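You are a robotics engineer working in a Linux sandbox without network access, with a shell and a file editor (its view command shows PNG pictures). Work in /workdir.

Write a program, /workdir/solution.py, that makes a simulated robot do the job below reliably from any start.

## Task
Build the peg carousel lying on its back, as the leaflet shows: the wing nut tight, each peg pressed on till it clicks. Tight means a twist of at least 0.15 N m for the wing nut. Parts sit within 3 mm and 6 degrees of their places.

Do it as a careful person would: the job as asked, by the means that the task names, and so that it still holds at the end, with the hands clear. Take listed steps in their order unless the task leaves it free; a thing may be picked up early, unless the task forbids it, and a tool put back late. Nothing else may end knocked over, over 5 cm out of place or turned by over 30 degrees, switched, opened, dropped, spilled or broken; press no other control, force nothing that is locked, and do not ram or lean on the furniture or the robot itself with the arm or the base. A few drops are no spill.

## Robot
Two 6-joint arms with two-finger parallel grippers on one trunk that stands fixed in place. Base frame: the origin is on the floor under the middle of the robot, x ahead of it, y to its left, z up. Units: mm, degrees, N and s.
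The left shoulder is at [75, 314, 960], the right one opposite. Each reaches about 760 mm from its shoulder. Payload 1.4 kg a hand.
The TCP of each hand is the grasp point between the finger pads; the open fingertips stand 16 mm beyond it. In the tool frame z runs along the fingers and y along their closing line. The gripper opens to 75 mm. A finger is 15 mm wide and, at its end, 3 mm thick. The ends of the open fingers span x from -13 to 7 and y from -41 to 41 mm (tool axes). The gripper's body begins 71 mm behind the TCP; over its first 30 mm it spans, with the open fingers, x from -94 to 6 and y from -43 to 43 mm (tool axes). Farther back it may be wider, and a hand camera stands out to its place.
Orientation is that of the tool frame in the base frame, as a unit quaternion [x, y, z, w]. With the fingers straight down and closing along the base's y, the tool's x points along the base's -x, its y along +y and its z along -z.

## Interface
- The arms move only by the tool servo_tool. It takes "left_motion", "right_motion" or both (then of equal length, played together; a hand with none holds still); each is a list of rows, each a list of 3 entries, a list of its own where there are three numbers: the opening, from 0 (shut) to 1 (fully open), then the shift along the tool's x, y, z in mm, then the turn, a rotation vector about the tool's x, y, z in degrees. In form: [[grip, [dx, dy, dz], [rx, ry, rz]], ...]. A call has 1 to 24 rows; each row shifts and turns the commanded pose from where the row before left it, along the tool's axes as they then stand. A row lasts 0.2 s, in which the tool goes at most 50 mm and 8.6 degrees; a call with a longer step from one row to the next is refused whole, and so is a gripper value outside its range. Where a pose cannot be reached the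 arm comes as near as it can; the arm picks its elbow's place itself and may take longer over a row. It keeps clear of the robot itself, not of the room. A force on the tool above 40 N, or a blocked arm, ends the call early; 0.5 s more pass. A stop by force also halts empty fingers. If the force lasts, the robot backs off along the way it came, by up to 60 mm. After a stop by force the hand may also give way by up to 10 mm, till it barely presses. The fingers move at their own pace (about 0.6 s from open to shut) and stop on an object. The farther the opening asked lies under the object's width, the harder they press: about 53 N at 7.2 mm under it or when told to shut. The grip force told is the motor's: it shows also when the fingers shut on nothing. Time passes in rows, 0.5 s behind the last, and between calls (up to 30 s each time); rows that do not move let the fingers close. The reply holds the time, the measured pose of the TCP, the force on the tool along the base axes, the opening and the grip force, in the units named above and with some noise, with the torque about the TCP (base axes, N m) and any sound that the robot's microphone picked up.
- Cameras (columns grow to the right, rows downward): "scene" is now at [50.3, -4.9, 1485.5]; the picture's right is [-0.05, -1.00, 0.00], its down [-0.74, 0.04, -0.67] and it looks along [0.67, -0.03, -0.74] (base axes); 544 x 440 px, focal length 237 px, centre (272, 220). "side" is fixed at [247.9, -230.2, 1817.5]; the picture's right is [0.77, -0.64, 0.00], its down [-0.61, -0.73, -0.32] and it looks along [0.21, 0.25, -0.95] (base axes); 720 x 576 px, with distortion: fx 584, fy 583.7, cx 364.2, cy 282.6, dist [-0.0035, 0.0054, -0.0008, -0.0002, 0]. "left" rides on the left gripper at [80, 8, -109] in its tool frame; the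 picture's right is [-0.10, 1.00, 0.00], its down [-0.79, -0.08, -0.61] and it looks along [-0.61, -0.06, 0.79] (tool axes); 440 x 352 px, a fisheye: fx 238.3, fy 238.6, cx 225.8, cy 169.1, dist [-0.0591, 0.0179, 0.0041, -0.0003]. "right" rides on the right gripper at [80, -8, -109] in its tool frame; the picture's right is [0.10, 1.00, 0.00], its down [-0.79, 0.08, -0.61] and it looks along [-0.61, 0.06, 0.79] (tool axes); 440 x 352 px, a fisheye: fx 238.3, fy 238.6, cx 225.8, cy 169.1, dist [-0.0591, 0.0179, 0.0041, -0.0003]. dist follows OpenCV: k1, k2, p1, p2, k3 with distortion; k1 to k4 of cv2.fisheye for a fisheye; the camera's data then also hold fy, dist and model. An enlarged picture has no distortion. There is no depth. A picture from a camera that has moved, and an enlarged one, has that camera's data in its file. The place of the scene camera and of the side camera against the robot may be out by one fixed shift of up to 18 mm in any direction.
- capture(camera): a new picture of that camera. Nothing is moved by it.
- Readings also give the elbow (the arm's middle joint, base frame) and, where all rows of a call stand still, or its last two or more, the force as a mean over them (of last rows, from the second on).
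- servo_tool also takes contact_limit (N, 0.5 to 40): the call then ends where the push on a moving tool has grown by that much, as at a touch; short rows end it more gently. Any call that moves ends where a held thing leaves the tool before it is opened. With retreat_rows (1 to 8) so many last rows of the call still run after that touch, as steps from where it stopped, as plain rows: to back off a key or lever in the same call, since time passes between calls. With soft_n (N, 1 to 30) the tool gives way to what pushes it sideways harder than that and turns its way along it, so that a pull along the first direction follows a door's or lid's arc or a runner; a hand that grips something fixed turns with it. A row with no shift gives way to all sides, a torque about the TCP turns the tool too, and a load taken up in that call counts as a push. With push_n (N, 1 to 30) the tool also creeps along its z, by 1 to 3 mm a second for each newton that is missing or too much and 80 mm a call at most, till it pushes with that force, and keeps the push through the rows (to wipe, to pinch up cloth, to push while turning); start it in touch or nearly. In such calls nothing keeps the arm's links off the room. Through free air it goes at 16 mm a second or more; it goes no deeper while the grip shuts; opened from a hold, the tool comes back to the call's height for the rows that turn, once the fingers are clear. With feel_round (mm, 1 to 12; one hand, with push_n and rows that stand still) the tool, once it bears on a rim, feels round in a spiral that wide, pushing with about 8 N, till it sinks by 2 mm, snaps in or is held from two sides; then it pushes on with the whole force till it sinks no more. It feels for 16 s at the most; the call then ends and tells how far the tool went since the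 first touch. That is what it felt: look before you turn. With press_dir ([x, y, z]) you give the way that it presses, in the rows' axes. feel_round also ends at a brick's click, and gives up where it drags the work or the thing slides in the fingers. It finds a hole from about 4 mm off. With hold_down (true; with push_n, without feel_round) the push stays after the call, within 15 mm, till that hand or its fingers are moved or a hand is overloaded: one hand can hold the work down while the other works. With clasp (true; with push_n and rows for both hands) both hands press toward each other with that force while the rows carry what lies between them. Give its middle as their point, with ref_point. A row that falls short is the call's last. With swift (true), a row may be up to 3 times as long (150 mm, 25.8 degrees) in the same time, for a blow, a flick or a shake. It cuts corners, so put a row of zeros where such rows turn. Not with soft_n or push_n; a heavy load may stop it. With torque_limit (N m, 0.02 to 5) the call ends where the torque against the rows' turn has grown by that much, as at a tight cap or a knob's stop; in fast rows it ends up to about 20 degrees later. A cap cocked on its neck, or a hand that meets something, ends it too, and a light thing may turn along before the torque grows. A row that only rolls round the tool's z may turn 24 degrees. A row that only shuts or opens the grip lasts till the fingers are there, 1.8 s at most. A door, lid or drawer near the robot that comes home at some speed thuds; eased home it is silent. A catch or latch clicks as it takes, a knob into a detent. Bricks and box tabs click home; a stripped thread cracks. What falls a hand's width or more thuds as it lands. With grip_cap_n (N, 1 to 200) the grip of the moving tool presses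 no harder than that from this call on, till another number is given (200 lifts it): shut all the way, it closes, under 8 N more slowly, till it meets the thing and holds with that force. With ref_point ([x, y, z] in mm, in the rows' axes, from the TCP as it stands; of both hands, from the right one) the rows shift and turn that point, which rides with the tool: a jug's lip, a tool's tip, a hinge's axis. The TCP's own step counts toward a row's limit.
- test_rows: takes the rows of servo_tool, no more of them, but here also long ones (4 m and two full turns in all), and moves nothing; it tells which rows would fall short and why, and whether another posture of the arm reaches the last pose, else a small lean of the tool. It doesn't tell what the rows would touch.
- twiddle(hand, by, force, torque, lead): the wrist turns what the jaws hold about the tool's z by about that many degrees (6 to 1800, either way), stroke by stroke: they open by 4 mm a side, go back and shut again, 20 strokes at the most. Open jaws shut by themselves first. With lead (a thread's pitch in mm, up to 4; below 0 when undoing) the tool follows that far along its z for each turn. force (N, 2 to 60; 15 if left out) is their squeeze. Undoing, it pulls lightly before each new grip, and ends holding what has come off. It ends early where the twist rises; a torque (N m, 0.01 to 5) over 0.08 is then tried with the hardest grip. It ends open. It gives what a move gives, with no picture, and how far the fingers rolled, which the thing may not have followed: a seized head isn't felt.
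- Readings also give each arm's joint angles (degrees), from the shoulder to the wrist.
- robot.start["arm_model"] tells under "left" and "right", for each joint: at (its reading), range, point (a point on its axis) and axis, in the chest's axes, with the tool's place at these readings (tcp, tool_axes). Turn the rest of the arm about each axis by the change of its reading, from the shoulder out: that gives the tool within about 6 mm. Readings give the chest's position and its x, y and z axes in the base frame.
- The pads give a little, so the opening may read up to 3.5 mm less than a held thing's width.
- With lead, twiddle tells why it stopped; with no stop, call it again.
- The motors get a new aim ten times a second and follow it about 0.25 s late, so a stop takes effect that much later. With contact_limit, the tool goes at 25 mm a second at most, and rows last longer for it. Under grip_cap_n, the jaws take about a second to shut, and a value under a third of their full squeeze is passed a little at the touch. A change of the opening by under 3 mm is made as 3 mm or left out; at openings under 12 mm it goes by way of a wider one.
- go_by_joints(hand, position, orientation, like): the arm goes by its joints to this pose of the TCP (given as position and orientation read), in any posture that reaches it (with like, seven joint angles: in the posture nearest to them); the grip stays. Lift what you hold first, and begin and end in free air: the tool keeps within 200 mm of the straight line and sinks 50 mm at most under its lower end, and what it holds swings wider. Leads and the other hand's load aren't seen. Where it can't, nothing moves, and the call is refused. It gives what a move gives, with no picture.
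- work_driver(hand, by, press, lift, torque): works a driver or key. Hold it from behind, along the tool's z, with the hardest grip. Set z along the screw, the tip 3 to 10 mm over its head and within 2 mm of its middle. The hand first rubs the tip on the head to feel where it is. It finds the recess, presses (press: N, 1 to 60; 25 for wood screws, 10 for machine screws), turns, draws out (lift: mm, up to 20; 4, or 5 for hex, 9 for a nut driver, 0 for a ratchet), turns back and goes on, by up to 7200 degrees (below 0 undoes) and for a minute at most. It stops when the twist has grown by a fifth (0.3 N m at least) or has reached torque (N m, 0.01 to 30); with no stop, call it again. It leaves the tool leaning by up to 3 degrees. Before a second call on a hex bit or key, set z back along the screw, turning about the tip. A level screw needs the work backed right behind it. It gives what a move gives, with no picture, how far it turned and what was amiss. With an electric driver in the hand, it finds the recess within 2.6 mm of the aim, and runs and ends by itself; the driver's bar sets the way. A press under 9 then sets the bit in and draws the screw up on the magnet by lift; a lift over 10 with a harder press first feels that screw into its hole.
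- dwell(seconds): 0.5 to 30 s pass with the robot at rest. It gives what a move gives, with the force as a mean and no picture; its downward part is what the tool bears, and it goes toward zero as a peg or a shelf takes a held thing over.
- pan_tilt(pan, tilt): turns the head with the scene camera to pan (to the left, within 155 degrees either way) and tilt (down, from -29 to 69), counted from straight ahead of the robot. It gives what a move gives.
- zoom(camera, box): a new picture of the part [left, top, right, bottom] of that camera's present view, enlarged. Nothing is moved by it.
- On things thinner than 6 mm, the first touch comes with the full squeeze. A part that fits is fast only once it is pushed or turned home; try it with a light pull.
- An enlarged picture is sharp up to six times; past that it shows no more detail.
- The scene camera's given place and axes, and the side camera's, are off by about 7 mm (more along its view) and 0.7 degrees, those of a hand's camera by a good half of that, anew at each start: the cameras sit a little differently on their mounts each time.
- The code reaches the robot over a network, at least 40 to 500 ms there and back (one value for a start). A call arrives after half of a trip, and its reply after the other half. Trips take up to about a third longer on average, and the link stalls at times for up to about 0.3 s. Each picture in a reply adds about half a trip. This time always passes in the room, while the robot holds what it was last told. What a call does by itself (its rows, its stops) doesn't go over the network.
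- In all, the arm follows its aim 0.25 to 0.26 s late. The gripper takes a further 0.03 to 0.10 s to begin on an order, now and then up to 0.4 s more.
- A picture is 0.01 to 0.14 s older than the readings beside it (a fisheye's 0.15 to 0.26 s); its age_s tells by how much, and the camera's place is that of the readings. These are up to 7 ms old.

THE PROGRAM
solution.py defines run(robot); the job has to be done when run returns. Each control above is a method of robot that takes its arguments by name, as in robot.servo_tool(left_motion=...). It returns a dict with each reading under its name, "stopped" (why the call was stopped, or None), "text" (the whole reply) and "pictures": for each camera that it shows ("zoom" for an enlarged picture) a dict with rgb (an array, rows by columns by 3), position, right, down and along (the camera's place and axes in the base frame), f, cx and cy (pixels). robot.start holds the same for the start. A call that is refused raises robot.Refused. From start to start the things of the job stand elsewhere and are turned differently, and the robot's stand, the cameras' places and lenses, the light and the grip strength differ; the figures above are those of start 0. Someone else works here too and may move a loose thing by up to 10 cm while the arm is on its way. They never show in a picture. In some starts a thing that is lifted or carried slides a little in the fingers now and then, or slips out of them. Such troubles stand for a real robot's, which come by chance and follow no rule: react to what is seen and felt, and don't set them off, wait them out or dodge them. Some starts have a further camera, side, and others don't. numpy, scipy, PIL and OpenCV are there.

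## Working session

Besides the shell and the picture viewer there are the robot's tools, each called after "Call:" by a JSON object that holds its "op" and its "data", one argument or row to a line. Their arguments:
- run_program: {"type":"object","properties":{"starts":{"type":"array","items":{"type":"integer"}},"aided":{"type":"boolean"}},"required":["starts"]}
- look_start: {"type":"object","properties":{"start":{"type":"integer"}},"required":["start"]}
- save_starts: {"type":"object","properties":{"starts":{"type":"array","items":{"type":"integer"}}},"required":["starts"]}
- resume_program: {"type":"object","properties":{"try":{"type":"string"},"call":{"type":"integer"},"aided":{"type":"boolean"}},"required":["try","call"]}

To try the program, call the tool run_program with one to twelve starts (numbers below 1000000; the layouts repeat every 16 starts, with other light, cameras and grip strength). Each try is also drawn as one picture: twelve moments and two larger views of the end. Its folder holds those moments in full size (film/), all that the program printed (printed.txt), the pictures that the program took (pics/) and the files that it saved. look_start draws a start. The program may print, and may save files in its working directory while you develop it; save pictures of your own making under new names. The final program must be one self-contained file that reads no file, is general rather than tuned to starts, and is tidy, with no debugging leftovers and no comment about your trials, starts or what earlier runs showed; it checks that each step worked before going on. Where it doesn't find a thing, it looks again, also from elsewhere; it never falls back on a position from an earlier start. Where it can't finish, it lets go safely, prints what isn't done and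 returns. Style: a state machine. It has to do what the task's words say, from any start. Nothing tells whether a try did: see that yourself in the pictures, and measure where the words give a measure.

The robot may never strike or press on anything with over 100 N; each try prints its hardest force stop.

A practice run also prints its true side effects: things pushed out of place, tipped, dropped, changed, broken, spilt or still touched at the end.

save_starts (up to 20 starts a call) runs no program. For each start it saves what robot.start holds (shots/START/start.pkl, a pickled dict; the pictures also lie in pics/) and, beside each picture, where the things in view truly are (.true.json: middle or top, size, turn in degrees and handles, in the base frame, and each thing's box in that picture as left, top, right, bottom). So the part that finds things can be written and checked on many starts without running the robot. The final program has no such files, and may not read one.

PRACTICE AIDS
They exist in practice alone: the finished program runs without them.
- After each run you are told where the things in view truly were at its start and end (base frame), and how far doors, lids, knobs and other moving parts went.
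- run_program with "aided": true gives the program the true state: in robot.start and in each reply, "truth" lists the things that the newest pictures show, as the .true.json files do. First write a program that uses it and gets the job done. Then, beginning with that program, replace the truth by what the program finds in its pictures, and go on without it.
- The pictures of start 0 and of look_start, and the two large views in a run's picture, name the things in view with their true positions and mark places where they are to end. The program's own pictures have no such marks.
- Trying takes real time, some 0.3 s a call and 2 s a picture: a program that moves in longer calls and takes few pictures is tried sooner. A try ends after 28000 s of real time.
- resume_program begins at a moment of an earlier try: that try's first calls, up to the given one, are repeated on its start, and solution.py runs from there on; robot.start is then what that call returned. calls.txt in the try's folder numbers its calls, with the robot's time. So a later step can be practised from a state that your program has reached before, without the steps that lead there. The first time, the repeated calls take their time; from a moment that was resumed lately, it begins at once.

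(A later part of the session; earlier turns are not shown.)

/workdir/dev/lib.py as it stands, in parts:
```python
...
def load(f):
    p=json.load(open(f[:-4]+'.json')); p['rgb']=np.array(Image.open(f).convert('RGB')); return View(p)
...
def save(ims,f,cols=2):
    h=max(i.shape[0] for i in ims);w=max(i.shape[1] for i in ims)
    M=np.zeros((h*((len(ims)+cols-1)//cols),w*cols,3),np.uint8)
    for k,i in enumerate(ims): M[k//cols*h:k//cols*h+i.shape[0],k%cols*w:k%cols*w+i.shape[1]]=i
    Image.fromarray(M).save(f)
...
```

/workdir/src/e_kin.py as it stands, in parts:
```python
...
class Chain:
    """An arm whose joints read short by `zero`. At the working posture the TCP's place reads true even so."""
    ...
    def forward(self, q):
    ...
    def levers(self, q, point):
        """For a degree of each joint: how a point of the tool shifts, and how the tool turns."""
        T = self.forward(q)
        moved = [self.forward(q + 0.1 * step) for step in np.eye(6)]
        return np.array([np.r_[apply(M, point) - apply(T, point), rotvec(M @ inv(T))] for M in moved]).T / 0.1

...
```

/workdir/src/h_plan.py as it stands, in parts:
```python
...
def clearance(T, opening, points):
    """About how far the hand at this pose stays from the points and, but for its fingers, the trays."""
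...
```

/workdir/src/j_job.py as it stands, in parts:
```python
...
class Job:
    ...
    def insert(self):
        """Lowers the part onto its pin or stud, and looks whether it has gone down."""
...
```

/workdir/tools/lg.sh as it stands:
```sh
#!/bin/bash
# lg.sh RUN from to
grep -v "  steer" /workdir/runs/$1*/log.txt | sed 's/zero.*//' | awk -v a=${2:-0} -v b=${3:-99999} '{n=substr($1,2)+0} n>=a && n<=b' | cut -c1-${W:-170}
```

```bash
cd /workdir && cat > /tmp/aim.py <<'E'
import sys; sys.path.insert(0,'/workdir/dev')
from lib import *
import glob
np.set_printoptions(precision=2,suppress=True,linewidth=200,sign=' ',floatmode='fixed')
ch={'left':Chain((75,314)),'right':Chain((75,-314))}
R=[]
for d in sorted(glob.glob('/workdir/runs/037_*')):
    C=pickle.load(open(d+'/calls.pkl','rb'))
    for n,side,j,a,F,M,w,z in C:
        L=ch[side].levers(j,(0,0,0))
        g=(-F@L[:3]/np.radians(1000)-M@L[3:])/STIFFNESS
        res=(a-j)-g
        T=ch[side].forward(a)
        R.append((int(d[-2:]),n,side=='left',*res,*(a-j),clearance(T,0,TRUNK+0.0) if T[0,3]<480 else 99,j[2],w))
R=np.array(R); np.save('/tmp/aim.npy',R)
print(len(R)); print('pct',np.percentile(np.abs(R[:,3:9]),[50,90,99,99.5],axis=0))
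bad=np.abs(R[:,3:9]).max(1)>2.5
last=None
for r in R[bad]:
    if last is None or last[0]!=r[0] or r[1]-last[1]>6: print(r[:3].astype(int),r[3:9],'off',r[9:15],r[15:])
    last=r
E
python /tmp/aim.py
```

```text
7153
pct [[  0.12   0.36   0.34   1.97   0.36   0.32]
 [  0.35   1.23   1.02   7.19   0.96   1.05]
 [  0.65   2.42   2.17  12.28   1.78   2.54]
 [  0.81   2.65   2.60  13.09   2.16   3.66]]
[ 64  12   1] [-0.18  2.08  1.07 10.75 -1.61 -0.02] off [-0.33  1.13 -0.74 -1.09 -0.92 -0.74] [ 99.00  45.96  75.00]
[ 64  22   1] [ 0.05  0.33  1.43  4.93 -0.47  1.13] off [ 0.07 -0.30  0.52 -0.48  0.19  0.06] [ 99.00  42.66  35.90]
[ 64  39   1] [-0.33  1.65  0.92 11.38 -0.08 -1.97] off [-0.42  0.99 -0.82  0.27 -0.01 -2.00] [ 99.00  56.63  13.00]
[ 64  55   1] [ 0.07  0.91  0.62  4.11  0.13  0.76] off [ 0.05  0.95  0.14 -0.14  0.06  0.09] [ 99.00  52.46  12.80]
[ 64  82   1] [ 0.10 -0.24 -0.11 -2.56 -0.12  0.58] off [ 0.07 -0.13  0.27 -0.24 -0.02  0.07] [ 99.00  65.27  28.80]
[ 64  92   1] [ 0.14 -0.47 -0.96 -5.88  0.17 -1.02] off [ 0.03  0.05 -0.08  0.26  0.19  0.03] [ 99.00  33.46  12.80]
[  64  110    1] [-0.15  0.30  0.49  3.38  0.19  0.56] off [ 0.03 -0.06 -0.08 -0.02 -0.02  0.09] [ 77.52  42.96  35.90]
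[  64  133    1] [ 0.01  0.23 -0.40 -2.54 -0.24 -0.31] off [-0.06  0.38 -0.07  0.17 -0.09 -0.06] [ 99.00  29.08  12.80]
[  64  145    1] [ 0.04 -0.01  0.29  3.39 -0.16  0.57] off [ 0.06 -0.44 -0.26 -0.04  0.02  0.06] [ 99.00  28.39  29.80]
[  64  160    1] [-0.02  0.60  0.80  6.00  0.64 -0.16] off [ 0.14 -0.14 -0.16  0.15  0.05  0.11] [ 99.00  32.47  13.00]
[  64  167    1] [ 0.23  1.00  1.12  7.70 -0.39 -0.03] off [ 0.07  0.07 -0.11  0.02 -0.20 -0.09] [ 99.00  32.63  13.00]
[  64  193    1] [-0.08 -0.49  0.13 -3.65  0.62  0.37] off [ 0.13  0.01  0.73 -0.72 -0.03  0.16] [ 82.71  43.19  13.00]
[  64  226    1] [-0.06  0.86 -0.28  4.82 -0.01 -0.92] off [-0.10  0.02 -1.23 -0.09 -0.25 -0.06] [ 99.00  43.70  28.80]
[  64  243    1] [-0.03 -0.33 -0.36 -2.52  0.06  0.49] off [ 0.03 -0.07  0.12 -0.12  0.13  0.06] [ 79.43  77.09  13.00]
[  64  302    0] [-0.12 -0.30 -0.87 -4.26  0.34 -0.45] off [-0.04 -0.25 -0.23  0.14 -0.17 -0.11] [ 83.31  64.96  53.10]
[  64  314    0] [ 0.24  1.46 -0.02  3.81  0.26  0.50] off [ 0.21  1.40 -0.52 -0.28  0.57  0.71] [ 99.00  48.17  67.20]
[  64  349    0] [-0.63 -1.25 -0.22 -6.99 -0.76 -0.74] off [-0.55 -1.06  0.81 -0.56 -1.12 -1.33] [ 99.00  82.32  74.80]
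[  64  364    1] [-0.28  0.50  0.74  3.91  0.45  0.16] off [-0.03  0.04 -0.04 -0.17 -0.07 -0.00] [ 97.69  66.54  74.80]
[  64  373    1] [ 0.06  0.32 -0.02  5.32 -0.34 -0.79] off [ 0.03  0.08 -0.74  0.51 -0.06  0.06] [ 99.00  56.56  74.80]
[  64  400    1] [-0.27  0.61  0.29  5.56  1.39 -0.06] off [-0.02  7.57  3.66  3.33  0.18  0.70] [ 29.96  69.38  40.90]
[  64  415    1] [-0.04  0.62  0.36  2.99  0.16  0.33] off [-0.07  7.43  3.93  2.48  0.40  0.79] [ 25.21  68.07  40.70]
[  64  494    1] [ 0.29  0.54  0.30  3.52 -0.76  0.76] off [-0.09  7.38  3.75  1.21  0.14  0.90] [ 15.16  64.68  40.70]
[  64  511    1] [-0.16  0.64  0.21  2.51  0.45  0.29] off [ 0.01  7.43  3.86  1.56  0.41  0.55] [ 15.84  65.32  40.70]
[  64  529    1] [-0.01  0.55  0.43  3.82  1.05  0.41] off [ 0.01  7.43  3.94  3.16  0.26  0.86] [ 25.26  68.95  40.70]
[  64  536    1] [-0.16 -1.97 -0.92 -9.37 -1.69 -1.45] off [-0.38 -1.52  0.54 -0.09 -1.13 -1.81] [ 99.00  67.20  74.80]
[  64  575    0] [ 0.17  1.81  0.00  6.26  0.07  0.11] off [ 0.14  1.28 -1.22 -0.89 -0.50  0.42] [ 99.00  71.60  74.80]
[  64  584    0] [ 0.03  0.01 -0.19 -2.68 -0.50 -0.39] off [-0.17  0.11  0.15 -0.53 -0.07  0.09] [ 99.00  57.18  43.90]
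[  64  603    0] [-0.11  1.24  0.40  4.01  0.49  0.46] off [-0.02  1.66  0.19 -0.07  0.05  0.01] [ 99.00  53.12  10.90]
[  64  626    1] [ 0.02  0.58  0.65  2.50 -0.31 -0.07] off [-0.11 -0.06 -0.01 -0.18  0.13 -0.10] [ 99.00  49.46  74.80]
[  64  634    1] [ 0.45 -1.54 -0.30 -7.53  0.42  0.07] off [ 0.62 -1.26  0.94 -0.53 -0.39 -0.60] [ 99.00  84.68  75.00]
[  64  645    0] [ 0.23 -0.19 -0.30 -2.94 -0.22 -0.23] off [ 0.12 -0.09  0.09 -0.49  0.08  0.13] [ 99.00  69.06  44.10]
[  64  669    0] [ 0.00  1.06 -0.06  3.72  0.20  0.42] off [-0.02  1.88 -0.00  0.03 -0.02 -0.00] [ 99.00  47.27  10.90]
[  64  700    1] [-0.21  2.08  0.75 10.29 -1.01  0.10] off [-0.20  1.05 -1.15 -0.53 -0.90 -0.36] [ 99.00  57.19  75.00]
[  64  738    0] [ 0.04 -0.18  0.41  2.67 -0.42 -0.64] off [-0.09 -0.13  0.01 -0.44  0.15  0.06] [ 99.00  73.62  44.10]
[  64  751    0] [-0.11 -0.53 -0.74 -4.49  0.11  0.19] off [ 0.02  0.03  0.15 -0.04  0.02  0.01] [ 99.00  57.34  10.90]
[  64  766    0] [-0.39 -1.33  0.08 -5.12 -0.21 -0.29] off [-0.44 -1.05  0.94 -1.22  0.67 -0.79] [ 99.00  94.29  75.00]
[  64  775    0] [ 0.64  2.00  0.31  9.33 -0.86  0.41] off [ 0.33  1.29 -1.40 -0.84 -0.51  0.47] [ 99.00  69.22  75.00]
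[  64  782    0] [-0.22 -0.76 -0.37 -4.28 -0.63 -0.01] off [-0.34 -0.60  0.49  0.99  0.55 -0.60] [ 99.00  95.22  75.00]
[  64  791    0] [ 0.26  1.65  0.29  7.87 -0.05 -0.10] off [ 0.25  1.14 -1.09 -0.94 -0.52  0.33] [ 99.00  68.68  75.00]
[  64  807    0] [ 0.42  2.07  0.05  8.97 -0.49  0.26] off [ 0.21  1.36 -1.59 -0.64 -0.56  0.43] [ 99.00  69.55  75.00]
[ 67   3   0] [ 0.00  0.39  0.80  2.55 -0.76  0.12] off [-0.16  0.20  0.21 -0.05  0.06  0.07] [ 94.65  99.79  75.10]
[ 67  12   1] [-0.17  2.02  0.96 10.50 -0.02  0.12] off [-0.27  1.26 -0.96 -1.43  0.56  0.46] [ 99.00  64.55  75.10]
[ 67  43   1] [-0.14  0.48  0.26  2.91  0.77 -0.48] off [-0.06  0.03 -0.47 -0.13 -0.11  0.13] [ 68.50  96.23  28.60]
[ 67  62   1] [ 0.03  0.42 -0.10  3.37 -0.83  0.53] off [-0.07  0.71 -0.42 -0.13  0.04  0.03] [ 58.97  64.15  13.00]
[ 67  69   1] [ 0.40 -2.01 -0.19 -8.33  0.80  1.77] off [ 0.43 -1.77  0.94 -0.73  0.93  2.07] [ 99.00  65.44  29.90]
[  67  148    1] [ 0.48  1.54  1.29 11.62  0.53 -1.91] off [ 0.21  0.15 -0.62  0.12  0.04 -0.07] [ 99.00  35.70  13.00]
[  67  214    1] [ 0.03  0.53  0.26  4.05  0.44 -0.81] off [ 0.00  1.05 -0.00 -0.46 -0.12  0.15] [ 55.95  43.33  13.00]
[  67  227    1] [-0.02  0.42  0.31  4.26 -0.40 -0.63] off [-0.20  0.25 -0.33 -0.62 -0.20  0.02] [ 99.00  42.79  29.90]
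[  67  247    1] [ 0.19  1.09  0.35  2.62 -0.60 -0.59] off [ 0.01  1.33  0.09 -0.11  0.07  0.01] [ 66.89  66.42  13.00]
[  67  255    1] [ 0.43 -1.74 -0.33 -7.21 -0.19 -0.37] off [ 0.48 -1.35  0.87 -0.77  0.46 -1.57] [ 99.00  74.77  74.70]
[  67  286    0] [-0.11  1.19  0.59  6.06  0.33  1.10] off [-0.00  1.13 -0.13  0.20  0.10  0.11] [ 89.65  53.41  52.40]
[  67  294    0] [ -0.11  -2.31  -1.20 -12.65   0.66   0.40] off [-0.01 -2.02 -0.05 -2.08  0.69  0.82] [ 99.00  28.46  67.30]
[  67  314    0] [-0.15  0.64  0.58  2.89  0.10 -0.54] off [-0.14  0.06 -0.09 -0.10 -0.03 -0.01] [ 99.00  55.54  40.90]
[  67  330    0] [ 0.11  0.18  0.19  3.64  0.05 -0.22] off [ 0.09  0.09 -0.30  0.23  0.03  0.32] [ 99.00  56.34  74.90]
[  67  404    0] [ 0.18  0.39  0.20  4.41 -0.02  0.38] off [-0.10  7.51  3.68  2.97  0.15  0.52] [ 25.34  61.23  40.90]
[  67  455    0] [ 0.18  0.89  0.24  2.52  0.52  0.44] off [-0.10  7.56  3.65  2.53 -0.03  0.81] [ 25.28  61.73  41.00]
[  67  481    0] [-0.51 -1.74 -0.92 -8.58 -0.34 -1.63] off [-0.33 -1.56  0.26 -0.14 -1.12 -1.60] [ 99.00  62.06  74.90]
[  67  523    0] [ 0.04  1.03  0.23  4.73  0.28  1.10] off [-0.11  7.66  3.30  1.89  0.14  0.84] [ 16.98  59.51  40.90]
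[  67  558    0] [ 0.27  2.45  0.33 10.34  0.05 -0.44] off [ 0.18  1.50 -1.45 -0.46  0.43 -0.73] [ 99.00  52.62  74.90]
[  67  584    0] [ 0.06 -0.01  0.62  3.01 -0.68  0.67] off [-0.03 -0.26  0.05 -0.03 -0.00 -0.03] [ 99.00  71.29  11.00]
[  67  598    0] [ 0.06 -0.88 -0.34 -4.80  0.45 -0.90] off [ 0.03 -0.43  0.45 -0.46 -0.16 -0.05] [ 99.00  53.76  43.90]
[  67  606    0] [ 0.13 -0.07 -1.18 -5.74 -0.63  0.04] off [-0.04 -0.23 -0.59  0.37 -0.10 -0.15] [ 99.00  49.22  11.20]
[  67  620    0] [-0.10  1.50  0.51  5.92 -0.13  0.88] off [-0.09  2.01  0.07 -0.06 -0.34 -0.09] [ 99.00  56.30  11.00]
[  67  643    0] [-0.12  0.65  0.16  4.35  0.20 -0.09] off [-0.10  0.22 -0.58  0.05  0.06  0.04] [ 99.00  53.00  11.00]
[  67  694    0] [-0.11  0.02 -0.48 -4.29  0.20 -0.95] off [-0.06 -0.02  0.07  0.08 -0.08 -0.06] [ 99.00  65.29  43.90]
[  67  711    0] [ 0.15 -0.99 -0.89 -7.56 -0.24 -1.12] off [-0.12 -0.39  0.22 -0.41  0.02  0.13] [ 99.00  41.73  11.00]
[  67  754    0] [-0.04  1.47  0.46  4.95  0.33  0.71] off [-0.02  1.85  0.02 -0.21  0.04 -0.03] [ 99.00  72.44  11.00]
[  67  762    0] [ 0.06 -0.33 -0.56 -3.48  0.04 -0.34] off [ 0.01  0.18  0.22 -0.29 -0.23  0.17] [ 99.00  72.92  28.10]
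[  67  814    0] [-0.38  0.79  1.19  7.84  0.35  1.54] off [-0.06  0.09 -0.05 -0.31 -0.06 -0.07] [ 99.00  40.11  11.00]
[ 68  12   0] [ 0.22  1.76  0.88 10.58  0.24 -0.12] off [ 0.28  0.98 -0.82 -1.04 -0.38 -0.60] [ 99.00  46.83  74.90]
[ 68  50   1] [-0.58  2.15  0.51 12.35 -1.16 -1.28] off [-0.51  1.34 -1.30  0.93 -1.34 -2.03] [ 99.00  50.44  12.90]
[ 68  63   1] [ 0.17  0.33 -0.24  3.72 -0.35  0.52] off [ 0.03  0.45 -0.45  0.39  0.05 -0.05] [ 99.00  15.19  12.90]
[  68  106    1] [-0.18  0.29  0.46  2.56  0.30 -0.31] off [-0.06  0.02 -0.01  0.25  0.08  0.11] [ 40.12  76.09  30.00]
[  68  128    1] [ 0.09  0.55  0.85  4.31  0.34  0.33] off [ 0.05 -0.03  0.08 -0.07  0.13 -0.07] [ 99.00  42.45  12.90]
[  68  150    0] [-0.10  1.24  1.22  9.54 -0.04 -1.40] off [-0.25  0.18 -0.54 -0.08 -0.17 -0.08] [ 82.88  55.33  35.90]
[  68  170    1] [-0.04  0.82 -0.09  5.53 -0.14 -1.07] off [ 0.05  0.37 -1.01  0.07  0.20 -0.17] [ 99.00  58.42  28.90]
[  68  185    1] [ 0.37  1.05 -0.04  3.38 -0.47  0.48] off [ 0.03  0.44 -0.65  0.36  0.07 -0.01] [ 99.00  33.95  12.90]
[  68  212    0] [ 0.27 -0.70 -1.13 -6.35 -0.01 -0.89] off [ 0.08 -0.07  0.01  0.06  0.14  0.07] [ 83.60  57.57  35.90]
[  68  231    1] [ 0.29 -0.29 -0.51 -4.50 -0.33  0.67] off [-0.06  0.59  0.35 -0.47 -0.03  0.03] [ 99.00  31.41  29.20]
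[  68  324    1] [-0.17  0.92  1.18  7.61  1.09 -1.80] off [ 0.17  0.04 -0.01 -0.83  0.24 -0.04] [ 79.84  23.20  13.30]
[  68  381    0] [-0.05  1.49  0.28  4.83 -0.02  0.78] off [-0.03  1.72 -0.19  0.33 -0.04  0.00] [ 88.99  70.60  53.00]
[  68  428    0] [ 0.30  0.74  0.29  5.39 -0.23  0.23] off [ 0.11  0.28 -0.63  0.45  0.32  0.68] [ 99.00  71.47  74.90]
[  68  436    0] [ 0.23 -0.25 -0.15 -2.77 -0.11  0.83] off [-0.01  6.61  3.97  1.07 -0.07  0.65] [ 30.45  69.21  40.60]
[  68  472    0] [ 0.03 -0.94  0.04 -4.02 -0.37  0.88] off [ 0.03  6.21  4.49  0.79 -0.30  0.68] [ 31.17  69.42  41.00]
[  68  485    0] [ 0.05  0.57  0.50  3.39  0.20  0.74] off [-0.10  6.86  3.66  2.03  0.37  0.68] [ 27.96  71.55  41.00]
[  68  510    0] [-0.21 -1.50 -0.81 -7.70 -0.77 -1.08] off [-0.28 -1.36  0.28 -0.43 -0.80 -1.34] [ 99.00  74.11  74.90]
[  68  539    0] [-0.05 -0.52  0.13 -3.02 -0.69  0.99] off [ 0.18  6.32  4.23 -0.43 -0.47  0.99] [ 25.30  65.15  40.60]
[  68  557    0] [ 0.00  0.30  0.23  3.20  0.72 -0.50] off [ 0.15 -0.26 -0.47  0.33  0.05 -0.06] [ 99.00  63.40  74.90]
[  68  584    0] [ 0.22  0.96  0.66  3.42 -0.04  0.65] off [ 0.02  6.84  3.76  3.24  0.16  0.68] [ 32.93  75.49  41.00]
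[  68  638    0] [-0.07  1.25  0.48  2.85  0.60  0.26] off [-0.00  6.92  3.55  3.39  0.37  0.61] [ 30.43  76.19  40.60]
[  68  654    0] [ 0.32  1.90  0.89 10.59 -0.11 -0.00] off [ 0.20  0.95 -1.04 -0.63 -0.15  0.42] [ 99.00  63.05  74.90]
[  68  677    0] [ 0.26 -0.77 -0.89 -4.07  0.18 -0.90] off [ 0.16 -0.50 -0.19  0.09  0.16 -0.12] [ 99.00  64.00  10.90]
[  68  691    0] [-0.18  0.31  0.59  4.35  0.10  0.89] off [ 0.06 -0.32 -0.31  0.29 -0.08  0.11] [ 99.00  62.05  28.10]
[  68  702    0] [ 0.11 -0.57 -0.32 -3.73  0.22 -0.55] off [ 0.13 -0.14  0.36 -0.50 -0.06 -0.04] [ 99.00  66.01  10.90]
[  68  727    0] [ 0.05  1.17  0.11  3.45 -0.75 -0.53] off [-0.05  1.63  0.01 -0.03  0.03 -0.14] [ 99.00  37.15  10.90]
[  68  752    0] [ 0.16  2.26 -0.28 10.17  0.72  0.35] off [ 0.19  1.66 -1.92 -0.31  0.63  0.77] [ 99.00  63.20  10.90]
[  68  785    0] [-0.28  2.02  1.74 12.51 -1.32  2.56] off [-0.51  0.96 -0.23 -0.02 -0.73  1.38] [ 88.44  46.83  40.60]
[  68  798    0] [-0.13 -0.34 -0.81 -2.89  0.53 -0.66] off [-0.07  0.09 -0.18  0.07 -0.06  0.01] [ 99.00  67.37  43.70]
[  68  811    0] [ 0.05 -0.42 -0.33 -2.94 -0.01 -0.13] off [-0.03 -0.02  0.27 -0.08  0.10  0.13] [ 99.00  71.42  10.90]
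[  68  822    0] [ 0.01  1.21  0.18  3.81  0.04  0.55] off [-0.03  1.66 -0.06  0.07  0.04 -0.00] [ 99.00  71.99  10.90]
[  68  846    0] [ 0.63  1.92 -0.20 10.89 -0.41 -1.85] off [ 0.49  1.38 -1.87 -0.07 -0.50 -1.30] [ 99.00  65.39  10.90]
[  68  892    0] [-0.11 -0.63 -0.88 -3.77  0.88 -0.72] off [ 0.28 -0.34 -0.39 -0.55 -0.09 -0.15] [ 99.00  34.57  10.90]
[  68  915    0] [ 0.01  1.73  0.49  8.05  0.07  1.22] off [ 0.00  1.92 -0.22  0.04 -0.07  0.02] [ 99.00  35.30  10.90]
[ 70  12   0] [ 0.24  2.03  0.54  8.29  0.38 -0.03] off [ 0.24  1.33 -1.01 -0.94  0.46 -0.20] [ 99.00  66.93  75.00]
[ 70  40   1] [ 0.10 -0.30 -0.80 -2.73 -0.51  0.19] off [-0.05 -0.11 -0.30 -0.38 -0.17 -0.22] [ 96.60  91.50  28.80]
[  70  143    1] [ 0.67 -0.78 -1.11 -6.40 -1.33  1.11] off [ 0.08 -0.23  0.08  0.01  0.10 -0.09] [ 99.00  70.22  29.00]
[  70  157    1] [-0.36 -1.19  0.03 -6.63  0.58 -1.02] off [-0.06 -0.58  0.91 -0.61 -0.21  0.03] [ 99.00  27.31  13.10]
[  70  167    1] [ 0.02 -0.79 -0.18 -5.33  0.42 -0.90] off [ 0.06 -1.02  0.19 -0.18  0.03  0.08] [ 99.00  25.67  13.10]
[  70  226    1] [-0.02 -0.42  0.11 -2.93  0.25 -0.12] off [ 0.07 -0.02  0.52 -0.84  0.30 -0.16] [ 99.00  27.69  13.10]
[  70  265    1] [-0.81  1.22  1.49 10.47  1.53 -1.86] off [-0.04  0.31 -0.21 -0.15 -0.11 -0.14] [ 99.00  44.46  29.90]
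[  70  392    0] [ 0.05  1.00  0.48  4.75  0.23 -0.93] off [ 0.08  1.02 -0.09  0.09  0.14 -0.09] [ 88.70  66.08  53.60]
[  70  400    0] [ 0.29  0.22  1.71 -3.14 -0.70 -0.42] off [ 0.12  0.68  1.99 -3.01 -0.46 -0.61] [ 99.00  36.27  67.60]
[  70  422    0] [ 0.19 -0.41 -0.90 -4.15 -0.60  0.70] off [-0.03  0.02 -0.03  0.13 -0.03  0.01] [ 99.00  79.62  40.90]
[  70  434    0] [ 0.26  0.51  0.40  4.69 -0.57 -0.40] off [ 0.09 -0.13 -0.58  0.56 -0.03 -0.03] [ 99.00  79.14  58.00]
[  70  442    0] [ 0.15 -0.68 -0.38 -3.82 -0.42  0.28] off [-0.03 -0.37  0.28 -0.50  0.02 -0.00] [ 99.00  75.78  75.00]
[  70  477    0] [-0.09  0.82  0.02  2.91  0.59  0.76] off [-0.02  7.06  3.36  2.00  0.39  0.77] [ 31.31  74.14  40.70]
[  70  534    0] [ 0.45 -0.28  0.26  2.54 -0.24 -0.69] off [ 0.18  0.45  0.29 -0.04 -0.02 -0.04] [ 92.86  69.18  40.70]
[  70  547    0] [ 0.33  0.77  0.52  3.55  0.79  0.93] off [ 0.12  6.91  3.65  2.89  0.49  1.15] [ 35.39  77.18  40.70]
[  70  566    0] [-0.01  0.49  0.11  3.85  0.74  0.56] off [ 0.03  6.98  3.49  3.37  0.18  0.75] [ 37.16  78.85  40.90]
[  70  585    0] [-0.02 -0.46  0.10 -3.68  0.67  0.56] off [ 0.04  6.27  4.27  0.71 -0.03  0.59] [ 26.18  73.61  40.70]
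[  70  606    0] [ 0.13  0.85  0.42  6.45 -0.29 -1.02] off [ 0.01  0.11 -0.79  0.58 -0.06 -0.01] [ 99.00  68.30  74.80]
[  70  639    0] [ 0.06  0.08 -0.83 -2.91  0.07  0.35] off [ 0.10  0.59 -0.12  0.16 -0.17 -0.12] [ 89.58  69.91  74.80]
[  70  651    0] [ 0.08  0.42  0.27  3.47  0.82  0.45] off [-0.05  6.85  3.63  3.06  0.22  0.80] [ 29.92  77.85  40.70]
[  70  668    0] [-0.36  2.00  0.19  8.50  0.83 -0.65] off [-0.21  1.34 -1.37 -0.79  0.39 -0.64] [ 99.00  66.05  74.80]
< truncated lines 130-300 >
...0.90  0.51  0.50] [ 99.00  67.57  74.90]
[  75  625    0] [ 0.22 -0.85 -0.73 -3.90 -0.25 -0.66] off [ 0.07 -0.34  0.12 -0.40 -0.11  0.01] [ 99.00  89.19  43.70]
[  75  641    0] [-0.08  0.63  0.49  3.76 -0.04  0.84] off [ 0.02  0.15 -0.27 -0.17  0.07  0.03] [ 99.00  58.87  10.90]
[  75  666    0] [-0.17  0.09  0.41  2.90  0.60  0.54] off [ 0.00  0.01  0.01  0.15  0.04  0.01] [ 99.00  64.88  43.90]
[  75  690    0] [ 0.53  0.64 -0.07  3.83 -0.72 -0.41] off [ 0.01 -0.08 -0.84  0.41  0.12  0.01] [ 99.00  42.11  28.10]
[  75  704    0] [ 0.00  2.13 -0.16  9.69  0.72 -0.22] off [ 0.11  1.51 -1.79 -0.36  0.47  0.42] [ 99.00  66.23  11.20]
[  75  713    0] [-0.30 -0.45 -0.59 -3.26  0.30 -0.46] off [-0.26 -0.19  0.01 -0.36 -0.13 -0.21] [ 99.00  88.01  10.90]
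[  75  720    0] [-0.15  1.16 -0.08  3.22  0.43  0.30] off [-0.08  1.73 -0.10  0.23 -0.05 -0.05] [ 99.00  88.36  10.90]
[  75  741    0] [-0.38  1.92  1.31 13.67  0.36  1.96] off [-0.40  1.18 -0.47  0.50  0.40  1.58] [ 87.60  40.94  40.80]
[  75  772    0] [ 0.16  1.37  0.46  5.12 -0.02  0.41] off [ 0.09  1.70 -0.02  0.06  0.01  0.00] [ 99.00  79.56  10.90]
[  75  783    0] [ 0.26  1.28  0.48  9.51 -0.41  0.36] off [-0.09  0.96 -0.89  0.57  0.50  1.33] [ 99.00  66.59  43.90]
[  75  795    0] [ 0.52  2.22  0.12 10.46  0.79 -1.84] off [ 0.36  1.45 -1.62 -0.45  0.82 -1.20] [ 99.00  57.12  10.90]
[ 76  12   0] [ 0.68  1.88 -0.56  7.80 -0.39  0.42] off [ 0.22  1.51 -1.86 -0.53  0.64  0.45] [ 99.00  71.61  75.10]
[ 76  35   0] [-0.46 -1.45 -0.26 -6.76 -0.04  0.33] off [-0.54 -1.27  0.74 -0.64  0.32  1.10] [ 99.00  83.58  74.80]
[ 76  61   1] [ 0.12 -0.19 -0.05 -3.97 -0.49 -0.54] off [-0.14  0.14  0.52 -0.10  0.03  0.03] [ 81.31  36.69  12.90]
[ 76  85   1] [ 0.08 -0.11  0.27  2.59 -0.38 -0.35] off [-0.03 -0.16 -0.14  0.17 -0.04 -0.02] [ 80.14  95.57  29.90]
[ 76  96   1] [-0.28  0.73  1.43  7.51  0.98  0.22] off [ 0.13 -0.10  0.14 -0.74 -0.04  0.00] [ 81.44  38.87  13.30]
[  76  165    1] [-0.13  0.51  0.39  3.20  0.13 -0.40] off [ 0.01  0.26 -0.08 -0.30 -0.17 -0.08] [ 84.77  33.27  12.90]
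[  76  202    1] [  0.33  -1.13  -2.61 -11.31  -1.04   1.52] off [-0.03 -0.20 -0.97  0.58  0.02 -0.07] [ 99.00  31.30  12.90]
[  76  213    1] [-0.45  1.80  1.17  9.81  0.11  0.00] off [-0.21  0.91 -0.68 -1.15 -0.43 -0.48] [ 99.00  62.35  12.90]
[  76  242    1] [ 0.29 -0.80  0.36 -6.53 -0.55  0.92] off [ 0.07 -0.08  1.28 -1.01  0.12 -0.15] [ 84.65  31.64  12.90]
[  76  261    1] [-0.12  1.96  1.52 12.88  0.36 -1.34] off [-0.10  0.35 -0.62 -0.33 -0.03  0.28] [ 84.65  33.23  12.90]
[  76  306    1] [-0.53  2.19  1.01  8.27  0.07 -0.10] off [-0.33  1.30 -0.65 -1.31  0.09 -0.60] [ 99.00  62.10  74.50]
[  76  327    1] [-0.06 -0.24 -0.43 -2.62  0.45  0.19] off [ 0.01  0.32  0.17 -0.09  0.00  0.14] [ 73.69  54.81  12.90]
[  76  374    1] [ 0.26 -0.42 -0.21 -2.63 -0.66  0.68] off [ 0.06 -0.74  0.01  0.26 -0.02  0.00] [ 93.02  54.32  12.90]
[  76  387    1] [-0.11  1.41  0.21  4.53  0.58 -0.68] off [-0.03  2.16 -0.02  0.13 -0.06 -0.01] [ 53.89  55.34  12.90]
[  76  401    1] [ 0.40 -1.21 -0.66 -5.54 -0.46 -0.95] off [ 0.44 -0.80  0.57  0.81 -0.75 -1.46] [ 99.00  96.73  74.80]
[  76  410    1] [-0.35  2.25 -0.26 10.35 -0.45 -0.00] off [-0.25  1.45 -2.05 -0.46 -0.29 -0.58] [ 99.00  63.75  74.80]
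[  76  422    1] [-0.04  0.30  0.68  4.10  0.15 -0.68] off [-0.02 -0.10 -0.23 -0.32  0.05  0.06] [ 99.00  98.30  28.90]
[  76  431    1] [ 0.04 -0.64 -0.92 -5.84 -0.36  0.41] off [-0.04 -0.17  0.18 -0.36  0.02  0.06] [ 44.76  71.85  12.90]
[  76  443    1] [-0.46  1.04  0.88  7.16  0.61 -1.07] off [-0.15  0.04 -0.68 -0.38 -0.17  0.08] [ 50.16  70.93  12.90]
[  76  488    1] [ 0.28 -0.15 -0.53 -3.17 -0.93  0.53] off [-0.03  0.00  0.00 -0.18 -0.02 -0.03] [ 43.48  72.59  12.90]
[  76  495    1] [ 0.11 -0.63 -0.73 -3.46 -1.03  0.40] off [-0.16 -0.63 -0.13  0.31 -0.10 -0.22] [ 64.57  72.03  12.90]
[  76  505    1] [-0.13  1.26  0.47  4.08  1.53 -0.95] off [-0.00  1.98  0.11  0.01 -0.14  0.03] [ 29.06  71.07  12.90]
[  76  534    1] [ 0.28 -0.65 -1.02 -4.49 -0.59  0.75] off [ 0.03 -0.02 -0.04  0.07  0.01  0.02] [ 60.72  72.25  12.90]
[  76  542    1] [ 0.53 -0.84 -0.29 -3.99  0.63 -0.81] off [ 0.76 -0.69  0.49  1.14 -0.74 -1.00] [ 99.00  96.98  74.80]
[ 77  12   1] [-0.59  1.49  1.42  9.40  0.33 -0.15] off [-0.14  0.77 -0.26 -1.07 -0.66 -0.67] [ 99.00  61.51  75.00]
[ 77  21   1] [-0.17 -0.77 -0.02 -2.67  0.37 -0.26] off [ 0.00 -0.45  0.42 -0.49 -0.06 -0.11] [ 97.54  61.54  36.00]
[ 77  33   1] [ 0.30 -1.82 -0.09 -6.21  1.46  3.48] off [ 0.61 -1.40  1.03 -1.11  0.58  2.76] [  99.00  108.91   28.80]
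[ 77  45   1] [-0.17  1.24  0.24  7.14 -1.95 -1.33] off [-0.46  0.85 -1.02  0.56 -0.42 -2.07] [ 99.00  98.26  13.00]
[ 77  58   1] [-0.28  0.22  0.37  3.71  1.10  0.66] off [ 0.11 -0.02 -0.36  0.07  0.00 -0.21] [ 78.10  92.65  13.00]
[ 77  71   1] [ 0.21 -1.76 -0.19 -6.37 -0.25  1.72] off [ 0.18 -1.48  0.85 -0.67 -0.43  2.04] [ 99.00  92.44  30.00]
[  77  107    1] [ 0.01 -0.63 -0.64 -3.50 -0.21 -0.42] off [-0.06 -0.41 -0.08  0.13 -0.10 -0.07] [ 87.44  61.78  30.00]
[  77  120    1] [ 0.24  0.87  0.03  3.96  0.54 -0.32] off [ 0.52  0.37 -0.74 -0.37 -0.45 -0.07] [ 99.00  51.29  13.00]
[  77  157    1] [-0.07 -0.48 -0.48 -3.04  0.29  0.45] off [ 0.05 -0.18  0.12  0.08 -0.03  0.05] [ 77.71  77.75  13.20]
[  77  177    1] [ 0.34  2.07  0.37  8.77  0.71 -1.78] off [ 0.42  1.45 -1.18  0.26 -0.06 -1.18] [ 77.00  76.53   6.80]
[  77  198    1] [-0.10 -0.58 -0.45 -3.90  0.04  0.46] off [-0.01 -0.21  0.21 -0.49 -0.26  0.06] [ 85.58  62.69  13.00]
[  77  210    1] [ 0.10  0.98  0.33  2.82 -0.77 -0.24] off [-0.02  1.19  0.07 -0.13 -0.15 -0.04] [ 62.56  63.27  13.00]
[  77  223    1] [ 0.36 -1.50 -0.02 -5.82  0.05 -0.68] off [ 0.49 -1.35  0.81 -0.84 -0.32 -1.64] [ 99.00  84.38  74.80]
[  77  232    1] [-1.22  1.09  1.62  7.83  1.28 -0.25] off [-0.70  0.48  0.16 -1.08  0.10  0.50] [ 99.00  62.50  74.80]
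[  77  240    1] [-0.16 -0.73 -0.15 -3.12 -0.61  0.51] off [-0.18 -0.56  0.32 -0.71 -0.07 -0.02] [ 99.00  81.95  28.80]
[  77  264    1] [ 0.45 -1.86 -0.04 -6.18 -0.66  0.10] off [ 0.44 -1.56  1.11  0.44 -0.44 -1.28] [ 99.00  89.85  75.00]
[  77  305    0] [-0.24  1.46  0.66  6.04  0.40  1.00] off [-0.09  1.27 -0.16  0.14 -0.07 -0.12] [ 89.49  58.71  53.20]
[  77  313    0] [-0.38  1.31  1.44  9.32  0.60  2.77] off [-0.12  0.63 -0.10 -1.22  0.63  1.66] [ 99.00  46.39  67.00]
[  77  333    0] [ 0.12 -0.10 -0.36 -2.62 -0.27  0.72] off [-0.02 -0.00  0.00 -0.01  0.21 -0.02] [ 99.00  56.76  40.80]
[  77  360    0] [ 0.13 -0.76 -0.32 -2.84  0.90  1.41] off [ 0.10  7.02  4.13 -0.55 -0.29  0.86] [ 19.41  57.37  40.80]
[  77  406    0] [ 0.17  0.59  0.16  2.77 -0.40  0.82] off [ 0.01  7.39  3.81  2.48  0.27  0.86] [ 31.72  66.22  40.80]
[  77  459    0] [-0.21  0.74  0.23  4.85  0.76  0.41] off [ 0.05  7.48  3.53  2.88  0.22  0.63] [ 28.58  67.10  40.80]
[  77  467    0] [ 0.03 -1.49 -0.27 -5.00 -1.26 -1.24] off [-0.18 -1.48  0.34 -0.57 -0.71 -1.62] [ 99.00  66.32  74.80]
[  77  511    0] [-0.04  0.85  0.10  3.18  0.76  0.13] off [ 0.04  7.47  3.66  3.15 -0.09  0.78] [ 32.12  68.12  40.80]
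[  77  578    0] [  0.51   1.71   0.80  10.09   0.63   0.34] off [ 0.42  1.08 -0.91 -0.96  0.82  0.73] [ 99.00  61.07  74.80]
[  77  590    0] [ 0.08 -0.54 -0.38 -2.70  0.51 -0.65] off [ 0.16 -0.36  0.09 -0.50 -0.03 -0.05] [ 99.00  95.45  43.80]
[  77  605    0] [ 0.01  1.21  0.12  3.81 -0.07  0.31] off [-0.04  1.79 -0.01  0.10 -0.02 -0.04] [ 99.00  79.85  11.00]
[  77  627    0] [ 0.00  0.99 -0.32  3.81 -0.28  0.09] off [-0.11  0.30 -1.14  0.45  0.02  0.22] [ 99.00  58.67  11.00]
[  77  666    0] [-0.12 -0.38 -0.97 -3.79  0.27 -0.70] off [-0.04  0.23 -0.15  0.24  0.16  0.06] [ 23.13  55.72  28.00]
[  77  681    0] [-0.10  0.86  0.59  6.84  0.18 -0.32] off [-0.11  0.17 -0.62  0.17  0.11 -0.05] [ 99.00  56.18  11.00]
[  77  724    0] [ 0.39 -1.29 -0.11 -6.03 -0.34 -2.79] off [ 0.40 -1.19  0.72 -1.43 -0.42 -2.05] [  42.36  103.10   11.00]
[  77  748    0] [ 0.18  0.34  0.03  2.83 -1.27 -0.09] off [-0.07  0.11 -0.51  0.34  0.04 -0.19] [ 20.73  94.48  11.00]
[  77  801    0] [ 0.01 -0.93 -0.88 -3.12 -0.14 -0.69] off [-0.02 -0.98 -0.38  0.72 -0.01 -0.18] [ 19.15  94.86  11.00]
[  77  821    0] [-0.06 -0.45 -0.51 -2.54  0.20 -0.67] off [-0.10 -0.27  0.02  0.12  0.01 -0.19] [ 20.89  94.16  11.00]
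[  77  838    0] [-40.41 -16.44  -4.27  11.64   3.37  40.28] off [-40.09 -16.38  -3.55  15.26   2.20  40.85] [  99.00  118.71   11.00]
[  77  848    0] [-24.07  -4.19 -14.90  14.33  -8.93  39.60] off [-24.13  -3.86 -14.37  16.48  -9.40  40.29] [ 99.00  72.20  11.00]
[  77  896    0] [-0.25  0.22  0.40  2.51  0.88  0.40] off [-0.06  0.29  0.07 -0.02  0.02 -0.12] [ 18.76  93.86  11.00]
[  77  915    0] [-0.12 -0.09  0.15  2.60  0.16  0.25] off [-0.04 -0.05 -0.21 -0.11 -0.07 -0.21] [ 18.32  94.05  11.00]
[  77  967    0] [-44.15  11.06 -40.67  31.34  -4.89  33.35] off [-44.11  11.18 -39.58  37.04  -4.69  34.23] [  99.00  116.72   11.00]
[  77  988    0] [ 0.64  1.17  1.65  8.66  0.25  0.70] off [ 0.46  0.44  0.01 -1.24  0.75  1.21] [ 99.00  61.14  75.00]
[   77  1005     0] [ 0.16  2.06  0.21 10.18  0.64 -2.61] off [ 0.32  1.38 -1.51 -0.54 -0.44 -1.51] [ 99.00  62.40  11.00]
[   77  1026     0] [-0.01  1.41  0.13  4.96 -0.20 -0.50] off [ 0.01  2.61  0.18 -0.19 -0.01 -0.03] [-3.05 89.95 11.00]
[   77  1033     0] [-0.21 -0.76 -0.35 -3.64  1.30  0.04] off [ 0.13 -0.61  0.21 -0.49 -0.00  0.07] [ 15.72  89.38  11.00]
[   77  1042     0] [-0.21  1.23  0.33  4.48 -0.03 -0.67] off [-0.13  1.75  0.01 -0.13 -0.03 -0.10] [  1.76  89.34  11.00]
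[   77  1049     0] [-0.16 -0.92 -1.02 -2.91  0.28  0.33] off [-0.09  0.12  0.02  0.01  0.16 -0.08] [  1.29  89.67  11.00]
[   77  1081     0] [ 0.13  2.06  0.56 10.73 -0.50  0.24] off [ 0.02  1.30 -1.15  0.57  0.43  0.50] [ 99.00  57.84  11.00]
[   77  1093     0] [-0.22  0.08 -0.68 -3.45  0.51  0.77] off [ 0.01  0.10 -0.27  0.28  0.11 -0.02] [ 99.00  39.13  11.00]
[   77  1118     0] [ 0.11  1.88  0.36  9.96  0.34  0.47] off [ 0.15  1.16 -1.30 -0.52  0.49  0.78] [ 99.00  58.90  11.00]
[   77  1134     0] [ 0.05  0.17  0.52  2.64 -0.39  0.30] off [-0.01 -0.01  0.02 -0.24  0.00 -0.01] [ 99.00  80.83  11.00]
[   77  1152     0] [ 0.30 -0.15 -0.06 -2.51 -0.97 -0.16] off [ 0.04 -0.28  0.21  0.19 -0.01  0.04] [ 99.00  79.57  28.00]
[ 79  12   0] [ 0.95  1.98  0.25  9.75 -0.02  0.64] off [ 0.59  1.14 -1.37 -0.62  0.62  0.96] [ 99.00  48.79  75.10]
[ 79  49   1] [ 0.18 -0.27 -0.32 -2.86 -0.64  0.25] off [-0.06 -0.06  0.29  0.04 -0.09 -0.15] [ 38.62  97.84  29.20]
[  79  104    1] [ 0.34  0.68  0.71  5.96 -0.62  0.27] off [ 0.07  0.05 -0.15  0.51  0.03 -0.12] [ 69.38  29.97  12.90]
[  79  127    1] [-0.11 -0.73 -0.88 -3.96 -0.06  0.77] off [-0.24 -0.28 -0.04 -0.04  0.02 -0.03] [ 61.68  84.40  29.90]
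[  79  140    1] [-0.04 -0.42 -0.61 -4.78  0.12  0.50] off [ 0.03 -0.08  0.05 -0.10  0.13  0.10] [ 63.42  33.54  12.90]
[  79  157    1] [ 0.36  0.72  1.73  7.34 -0.51 -1.20] off [ 0.03 -0.19  0.24 -0.37 -0.08  0.19] [ 99.00  62.18  29.90]
[  79  189    0] [-0.01 -0.77 -0.24 -3.00 -0.16  0.46] off [-0.01 -0.57  0.23 -0.65  0.01  0.03] [ 96.60  79.20  35.70]
[  79  221    1] [ 0.12  0.79  0.70  6.77  0.08 -0.60] off [ 0.14  0.13 -0.36 -0.52  0.09  0.17] [ 69.71  33.09  12.90]
[  79  242    1] [-0.04  0.45 -2.33 -3.38 -0.32  0.71] off [ 0.01  0.07 -2.06  1.06 -0.04  0.03] [ 87.73  34.78  12.90]
[  79  327    0] [ 0.03  1.21  0.13  4.06 -0.97 -0.62] off [-0.04  1.77 -0.11  0.03 -0.04 -0.04] [ 89.61  81.83  54.70]
[  79  354    0] [ 0.27 -0.32 -0.54 -3.73 -0.93  0.77] off [ 0.01 -0.09  0.10 -0.24  0.13  0.13] [ 99.00  84.61  40.80]
[  79  382    0] [-0.18  0.90  0.53  6.00  0.42 -0.86] off [-0.02  0.33 -0.65  0.15  0.05 -0.04] [ 99.00  84.26  74.80]
[  79  393    0] [ 0.11  0.91  0.31  2.98  0.12  0.23] off [-0.03  6.28  3.39  3.14  0.13  0.80] [ 54.43  93.23  40.80]
[  79  408    0] [-0.03  0.60  0.34  2.92 -1.27  0.60] off [-0.08  6.19  3.52  1.63 -0.07  0.71] [ 39.34  89.60  40.80]
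[  79  436    0] [-0.02 -1.34 -0.62 -6.90 -1.90 -1.17] off [-0.29 -1.22  0.43 -0.53 -1.01 -1.94] [ 99.00  91.37  74.80]
[  79  445    0] [ 0.08  0.61  0.15  2.89 -0.58  0.52] off [-0.01  6.28  3.42  2.98  0.14  0.73] [ 45.08  92.44  40.80]
[  79  453    0] [-0.04 -1.85 -0.87 -6.51 -1.28 -1.24] off [-0.19 -1.44  0.33 -0.35 -0.76 -1.78] [ 99.00  91.55  74.80]
[  79  461    0] [ 0.09  0.63  0.38  2.86 -1.52  0.88] off [ 0.03  6.13  3.62  1.39  0.14  0.61] [ 37.71  90.02  40.80]
[  79  487    0] [-0.12 -1.60 -0.60 -6.66 -1.30 -0.50] off [-0.31 -1.29  0.51 -0.58 -0.67 -1.24] [ 99.00  91.59  74.80]
[  79  498    0] [ 0.05  0.44 -0.11  2.66  0.34 -0.00] off [ 0.17  6.28  3.28  3.07  0.23  0.74] [ 50.98  94.22  40.80]
[  79  505    0] [-0.20 -1.36 -0.90 -6.40 -0.36 -0.79] off [-0.17 -1.21  0.15 -0.18 -0.52 -0.97] [ 99.00  92.77  74.80]
[  79  532    0] [ 0.13  1.02  0.26  4.68  0.19  0.42] off [ 0.05  6.32  3.15  4.48 -0.15  1.04] [ 47.96  92.71  40.80]
[  79  539    0] [-0.30 -0.95 -0.63 -3.66 -0.46 -1.37] off [-0.31 -1.02 -0.13 -0.22 -0.57 -1.70] [ 99.00  89.34  74.80]
[  79  548    0] [-0.38  0.69  0.25  3.79 -0.80  0.57] off [ 0.01  6.26  3.41  3.44 -0.00  0.66] [ 40.45  91.41  40.80]
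[  79  565    0] [-0.32  0.84  0.24  2.80  0.22  0.94] off [ 0.01  6.21  3.43  1.63  0.13  0.69] [ 33.40  89.73  40.80]
[  79  573    0] [-0.19  0.64 -0.06  3.97  1.07 -0.62] off [ 0.12  0.33 -0.72  0.57 -0.04  0.04] [ 99.00  84.42  74.80]
[  79  583    0] [ 0.20  0.41  0.87  3.03 -1.03  0.16] off [ 0.12  6.01  3.63 -0.09 -0.01  0.07] [ 31.46  85.82  40.80]
[  79  602    0] [ 0.21  1.42  0.53  6.75  0.08  0.23] off [ 0.19  0.92 -0.80 -0.79  0.11  0.62] [ 99.00  82.24  74.80]
[  79  617    0] [ 0.24  0.42  0.68  3.90 -1.28  0.81] off [ 0.04 -0.01 -0.24 -0.43 -0.05  0.00] [  99.00  101.45   43.90]
[  79  635    0] [-0.10  1.12  0.22  4.21  0.20  0.81] off [-0.09  1.84  0.08 -0.07 -0.15  0.08] [ 37.88  85.83  10.90]
[  79  646    0] [ 0.10  0.34  0.60  5.24 -0.40  0.82] off [ 0.23 -0.18 -0.45 -0.20 -0.28  0.06] [ 99.00  74.94  43.90]
[  79  678    0] [ 0.15  1.05  1.32  3.43  0.14 -0.32] off [ 0.01  2.05  1.35 -1.25  1.28  0.13] [ 97.22  57.16  10.90]
[  79  696    0] [ 0.16  0.12  0.55  2.95 -0.29 -0.35] off [ 0.04 -0.00  0.01 -0.15  0.05  0.04] [ 99.00  96.31  43.90]
[  79  715    0] [-0.10  1.39  0.21  3.54  0.63  0.47] off [ 0.04  1.86  0.05 -0.01 -0.03  0.05] [ 99.00  99.18  10.90]
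[  79  726    0] [-0.32  1.51  0.10  7.79  0.25  1.12] off [-0.36  1.03 -1.20  1.02  0.64  1.71] [ 99.00  76.42  43.90]
[  79  774    0] [-0.16  0.33 -0.04  2.94  0.91 -0.50] off [ 0.01  0.10 -0.65 -0.01 -0.01  0.06] [ 99.00  94.52  43.90]
[  79  822    0] [-0.32 -0.36 -0.90 -6.35  0.14  1.01] off [-0.03 -0.21 -0.06 -0.30 -0.63 -0.35] [ 99.00  58.58  43.90]
[  79  845    0] [-0.01  1.22  0.12  4.82  0.07 -0.42] off [ 0.02  1.94 -0.05  0.02 -0.03  0.02] [ 38.53  98.35  10.90]
[  79  856    0] [-0.25 -1.45  0.26 -4.58 -0.93  0.01] off [-0.36 -1.19  1.20  0.40 -0.37 -0.42] [ 88.37  99.60  74.80]
```

```bash
cd /workdir && cat > /tmp/aim2.py <<'E'
import numpy as np
np.set_printoptions(precision=1,suppress=True,linewidth=200,sign=' ',floatmode='fixed')
R=np.load('/tmp/aim.npy')
off=R[:,9:15]
bad=(np.abs(off[:,[0,4,5]]).max(1)>5)|(np.abs(off[:,1:4]).max(1)>11)
last=None
for r in R[bad]:
    if last is None or last[0]!=r[0] or r[1]-last[1]>6: print(r[:3].astype(int),'off',r[9:15],r[15:])
    last=r
print('low clearance, not bad:')
for r in R[(~bad)&(R[:,15]<-1)][:40]: print(r[:2].astype(int),round(r[15],1),end='; ')
E
python /tmp/aim2.py; echo; W=150 tools/lg.sh 037_start77 660 980 | grep -v "reset\|grasp error\|width\|held\|fit\|landing\|measure\|spot\|seated" | head -90
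```

```text
[  71  459    0] off [  0.3   4.7   2.4   3.9   1.7  11.4] [   5.7  114.1   40.7]
[  71  496    0] off [-0.2  4.6  2.7  4.0  1.8  8.0] [ -1.2 117.6  40.7]
[  71  536    0] off [-0.0  4.5  2.0  5.4  2.4 16.0] [   1.6  122.6   40.7]
[  77  838    0] off [-40.1 -16.4  -3.5  15.3   2.2  40.8] [  99.0  118.7   11.0]
[  77  848    0] off [-24.1  -3.9 -14.4  16.5  -9.4  40.3] [ 99.0  72.2  11.0]
[  77  967    0] off [-44.1  11.2 -39.6  37.0  -4.7  34.2] [  99.0  116.7   11.0]
low clearance, not bad:
[  72  710] -1.3; [  74  826] -2.8; [  74  827] -9.0; [  74  828] -9.9; [   77  1026] -3.0; [   77  1045] -1.6; [   77  1046] -8.8; [   77  1047] -10.8; [   77  1048] -13.1; 
[660] force [0.1 0.2 2.6]
[660] STATE press
[661] press 8 [0.6 0.8 4.9] [-0.   1.4  8.2]
[662] press 13 [0.7 0.7 9.3] [0.4 2.1 5.1]
[663] press 17 [-0.1 -0.2 12.7] [0.1 2.7 3.6]
[664]    !! ['heard: snap'] {'heard': 'snap'}
[664] press 20 [-0.4  0.2 15.6] [-0.   3.5 -0.5]
[664] STATE release
[668] released 1.00 145 [2.1 0.5 0.8] [-0.1 -0.5  0.3]
[668] STATE plan
[668] plan peg [20.5 27.1  0.8  5.3] [363.9  43.7] 83.71 site [360.  39.] 6.82 edge 222.12
[668] STATE fetch
[671] sight 0.96 148 raw [-3.2  7.5 -5. ] now [-2.1  8.3] -0.53 
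[671] grasp peg [ 359.7 -252.7] 0.80 [ 0. -8.  0.]
[674] sight 0.93 136 raw [-1.1 -0.3 -1.9] now [-1.   0.2] 0.22 
[680] STATE locate
[684] sight 0.59 418 raw [0.4 1.1 1.4] now [ 0.6 -0.4] 0.04 
[684] STATE carry
[685] STATE look_down
[688] STATE align
[696] STATE insert
[697] entered [-0.9  0.   8.9] [-1.7 -1.2  2.4]
[699] force [1.1 0.2 1.5]
[699] STATE press
[700] press 8 [2.6 1.7 6. ] [-1.8 -0.8  5.6]
[701] press 13 [0.9 0.2 8.6] [-1.3 -1.5  4.4]
[702] press 17 [ 1.2  0.5 12.9] [-1.8 -1.9  2.9]
[703]    !! ['heard: snap'] {'heard': 'snap'}
[703] press 20 [-1.2 -0.9 15.2] [-1.9 -2.8 -1.3]
[703] STATE release
[707] released 0.87 145 [-0.   0.4 -2. ] [-0.5 -0.  -1.2]
[707] STATE plan
[707] plan peg [12.7 20.4  4.7] [359.2  39.5] 83.75 site [359.2  39.5] 0.00 edge 220.93
[707] STATE fetch
[711] sight 0.96 142 raw [ 0.1  6.2 -3.7] now [0.7 6.4] 0.62 
[711] grasp peg [ 431.5 -256. ] 9.03 [ 0. -8.  0.]
[713] sight 0.93 135 raw [-1.7  1.2 -2.6] now [-1.5  1.5] -0.12 
[719] STATE locate
[723] sight 0.58 407 raw [5.9 5.3 1.7] now [6.2 3.5] 0.10 
[723] STATE carry
[725] STATE look_down
[728] STATE align
[836] TROUBLE the peg will not line up
[836] STATE recover
[837] STATE survey
[846] hub 1.67 0.88 313 [-0.9  3.8  4.3] [-1.5 -0.5 -2.5]
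[847] STATE plan
[847] plan peg [inf inf 2.5] [352.1  45.5] 82.49 site [360.  42.] 8.17 edge 222.00
[847] STATE locate
[852] sight 0.69 295 raw [11.5 -1.5  5.7] now [ 8.5 -4.9] -1.36 
[852] STATE carry
[854] STATE look_down
[857] STATE align
[965] TROUBLE the peg will not line up
[965] STATE recover
[966] STATE put_back
[968]    !! ['stopped in row 6 (right hand): the force on the tool passed its limit at 40 N (the readings are from after the stop); the commanded pose
[968] TROUBLE stopped in row 6 (right hand): the force on the tool passed its limit at 40 N (the readings are from after the stop); the commanded pose
[968] STATE recover
[969] STATE put_back
[978] STATE survey
```

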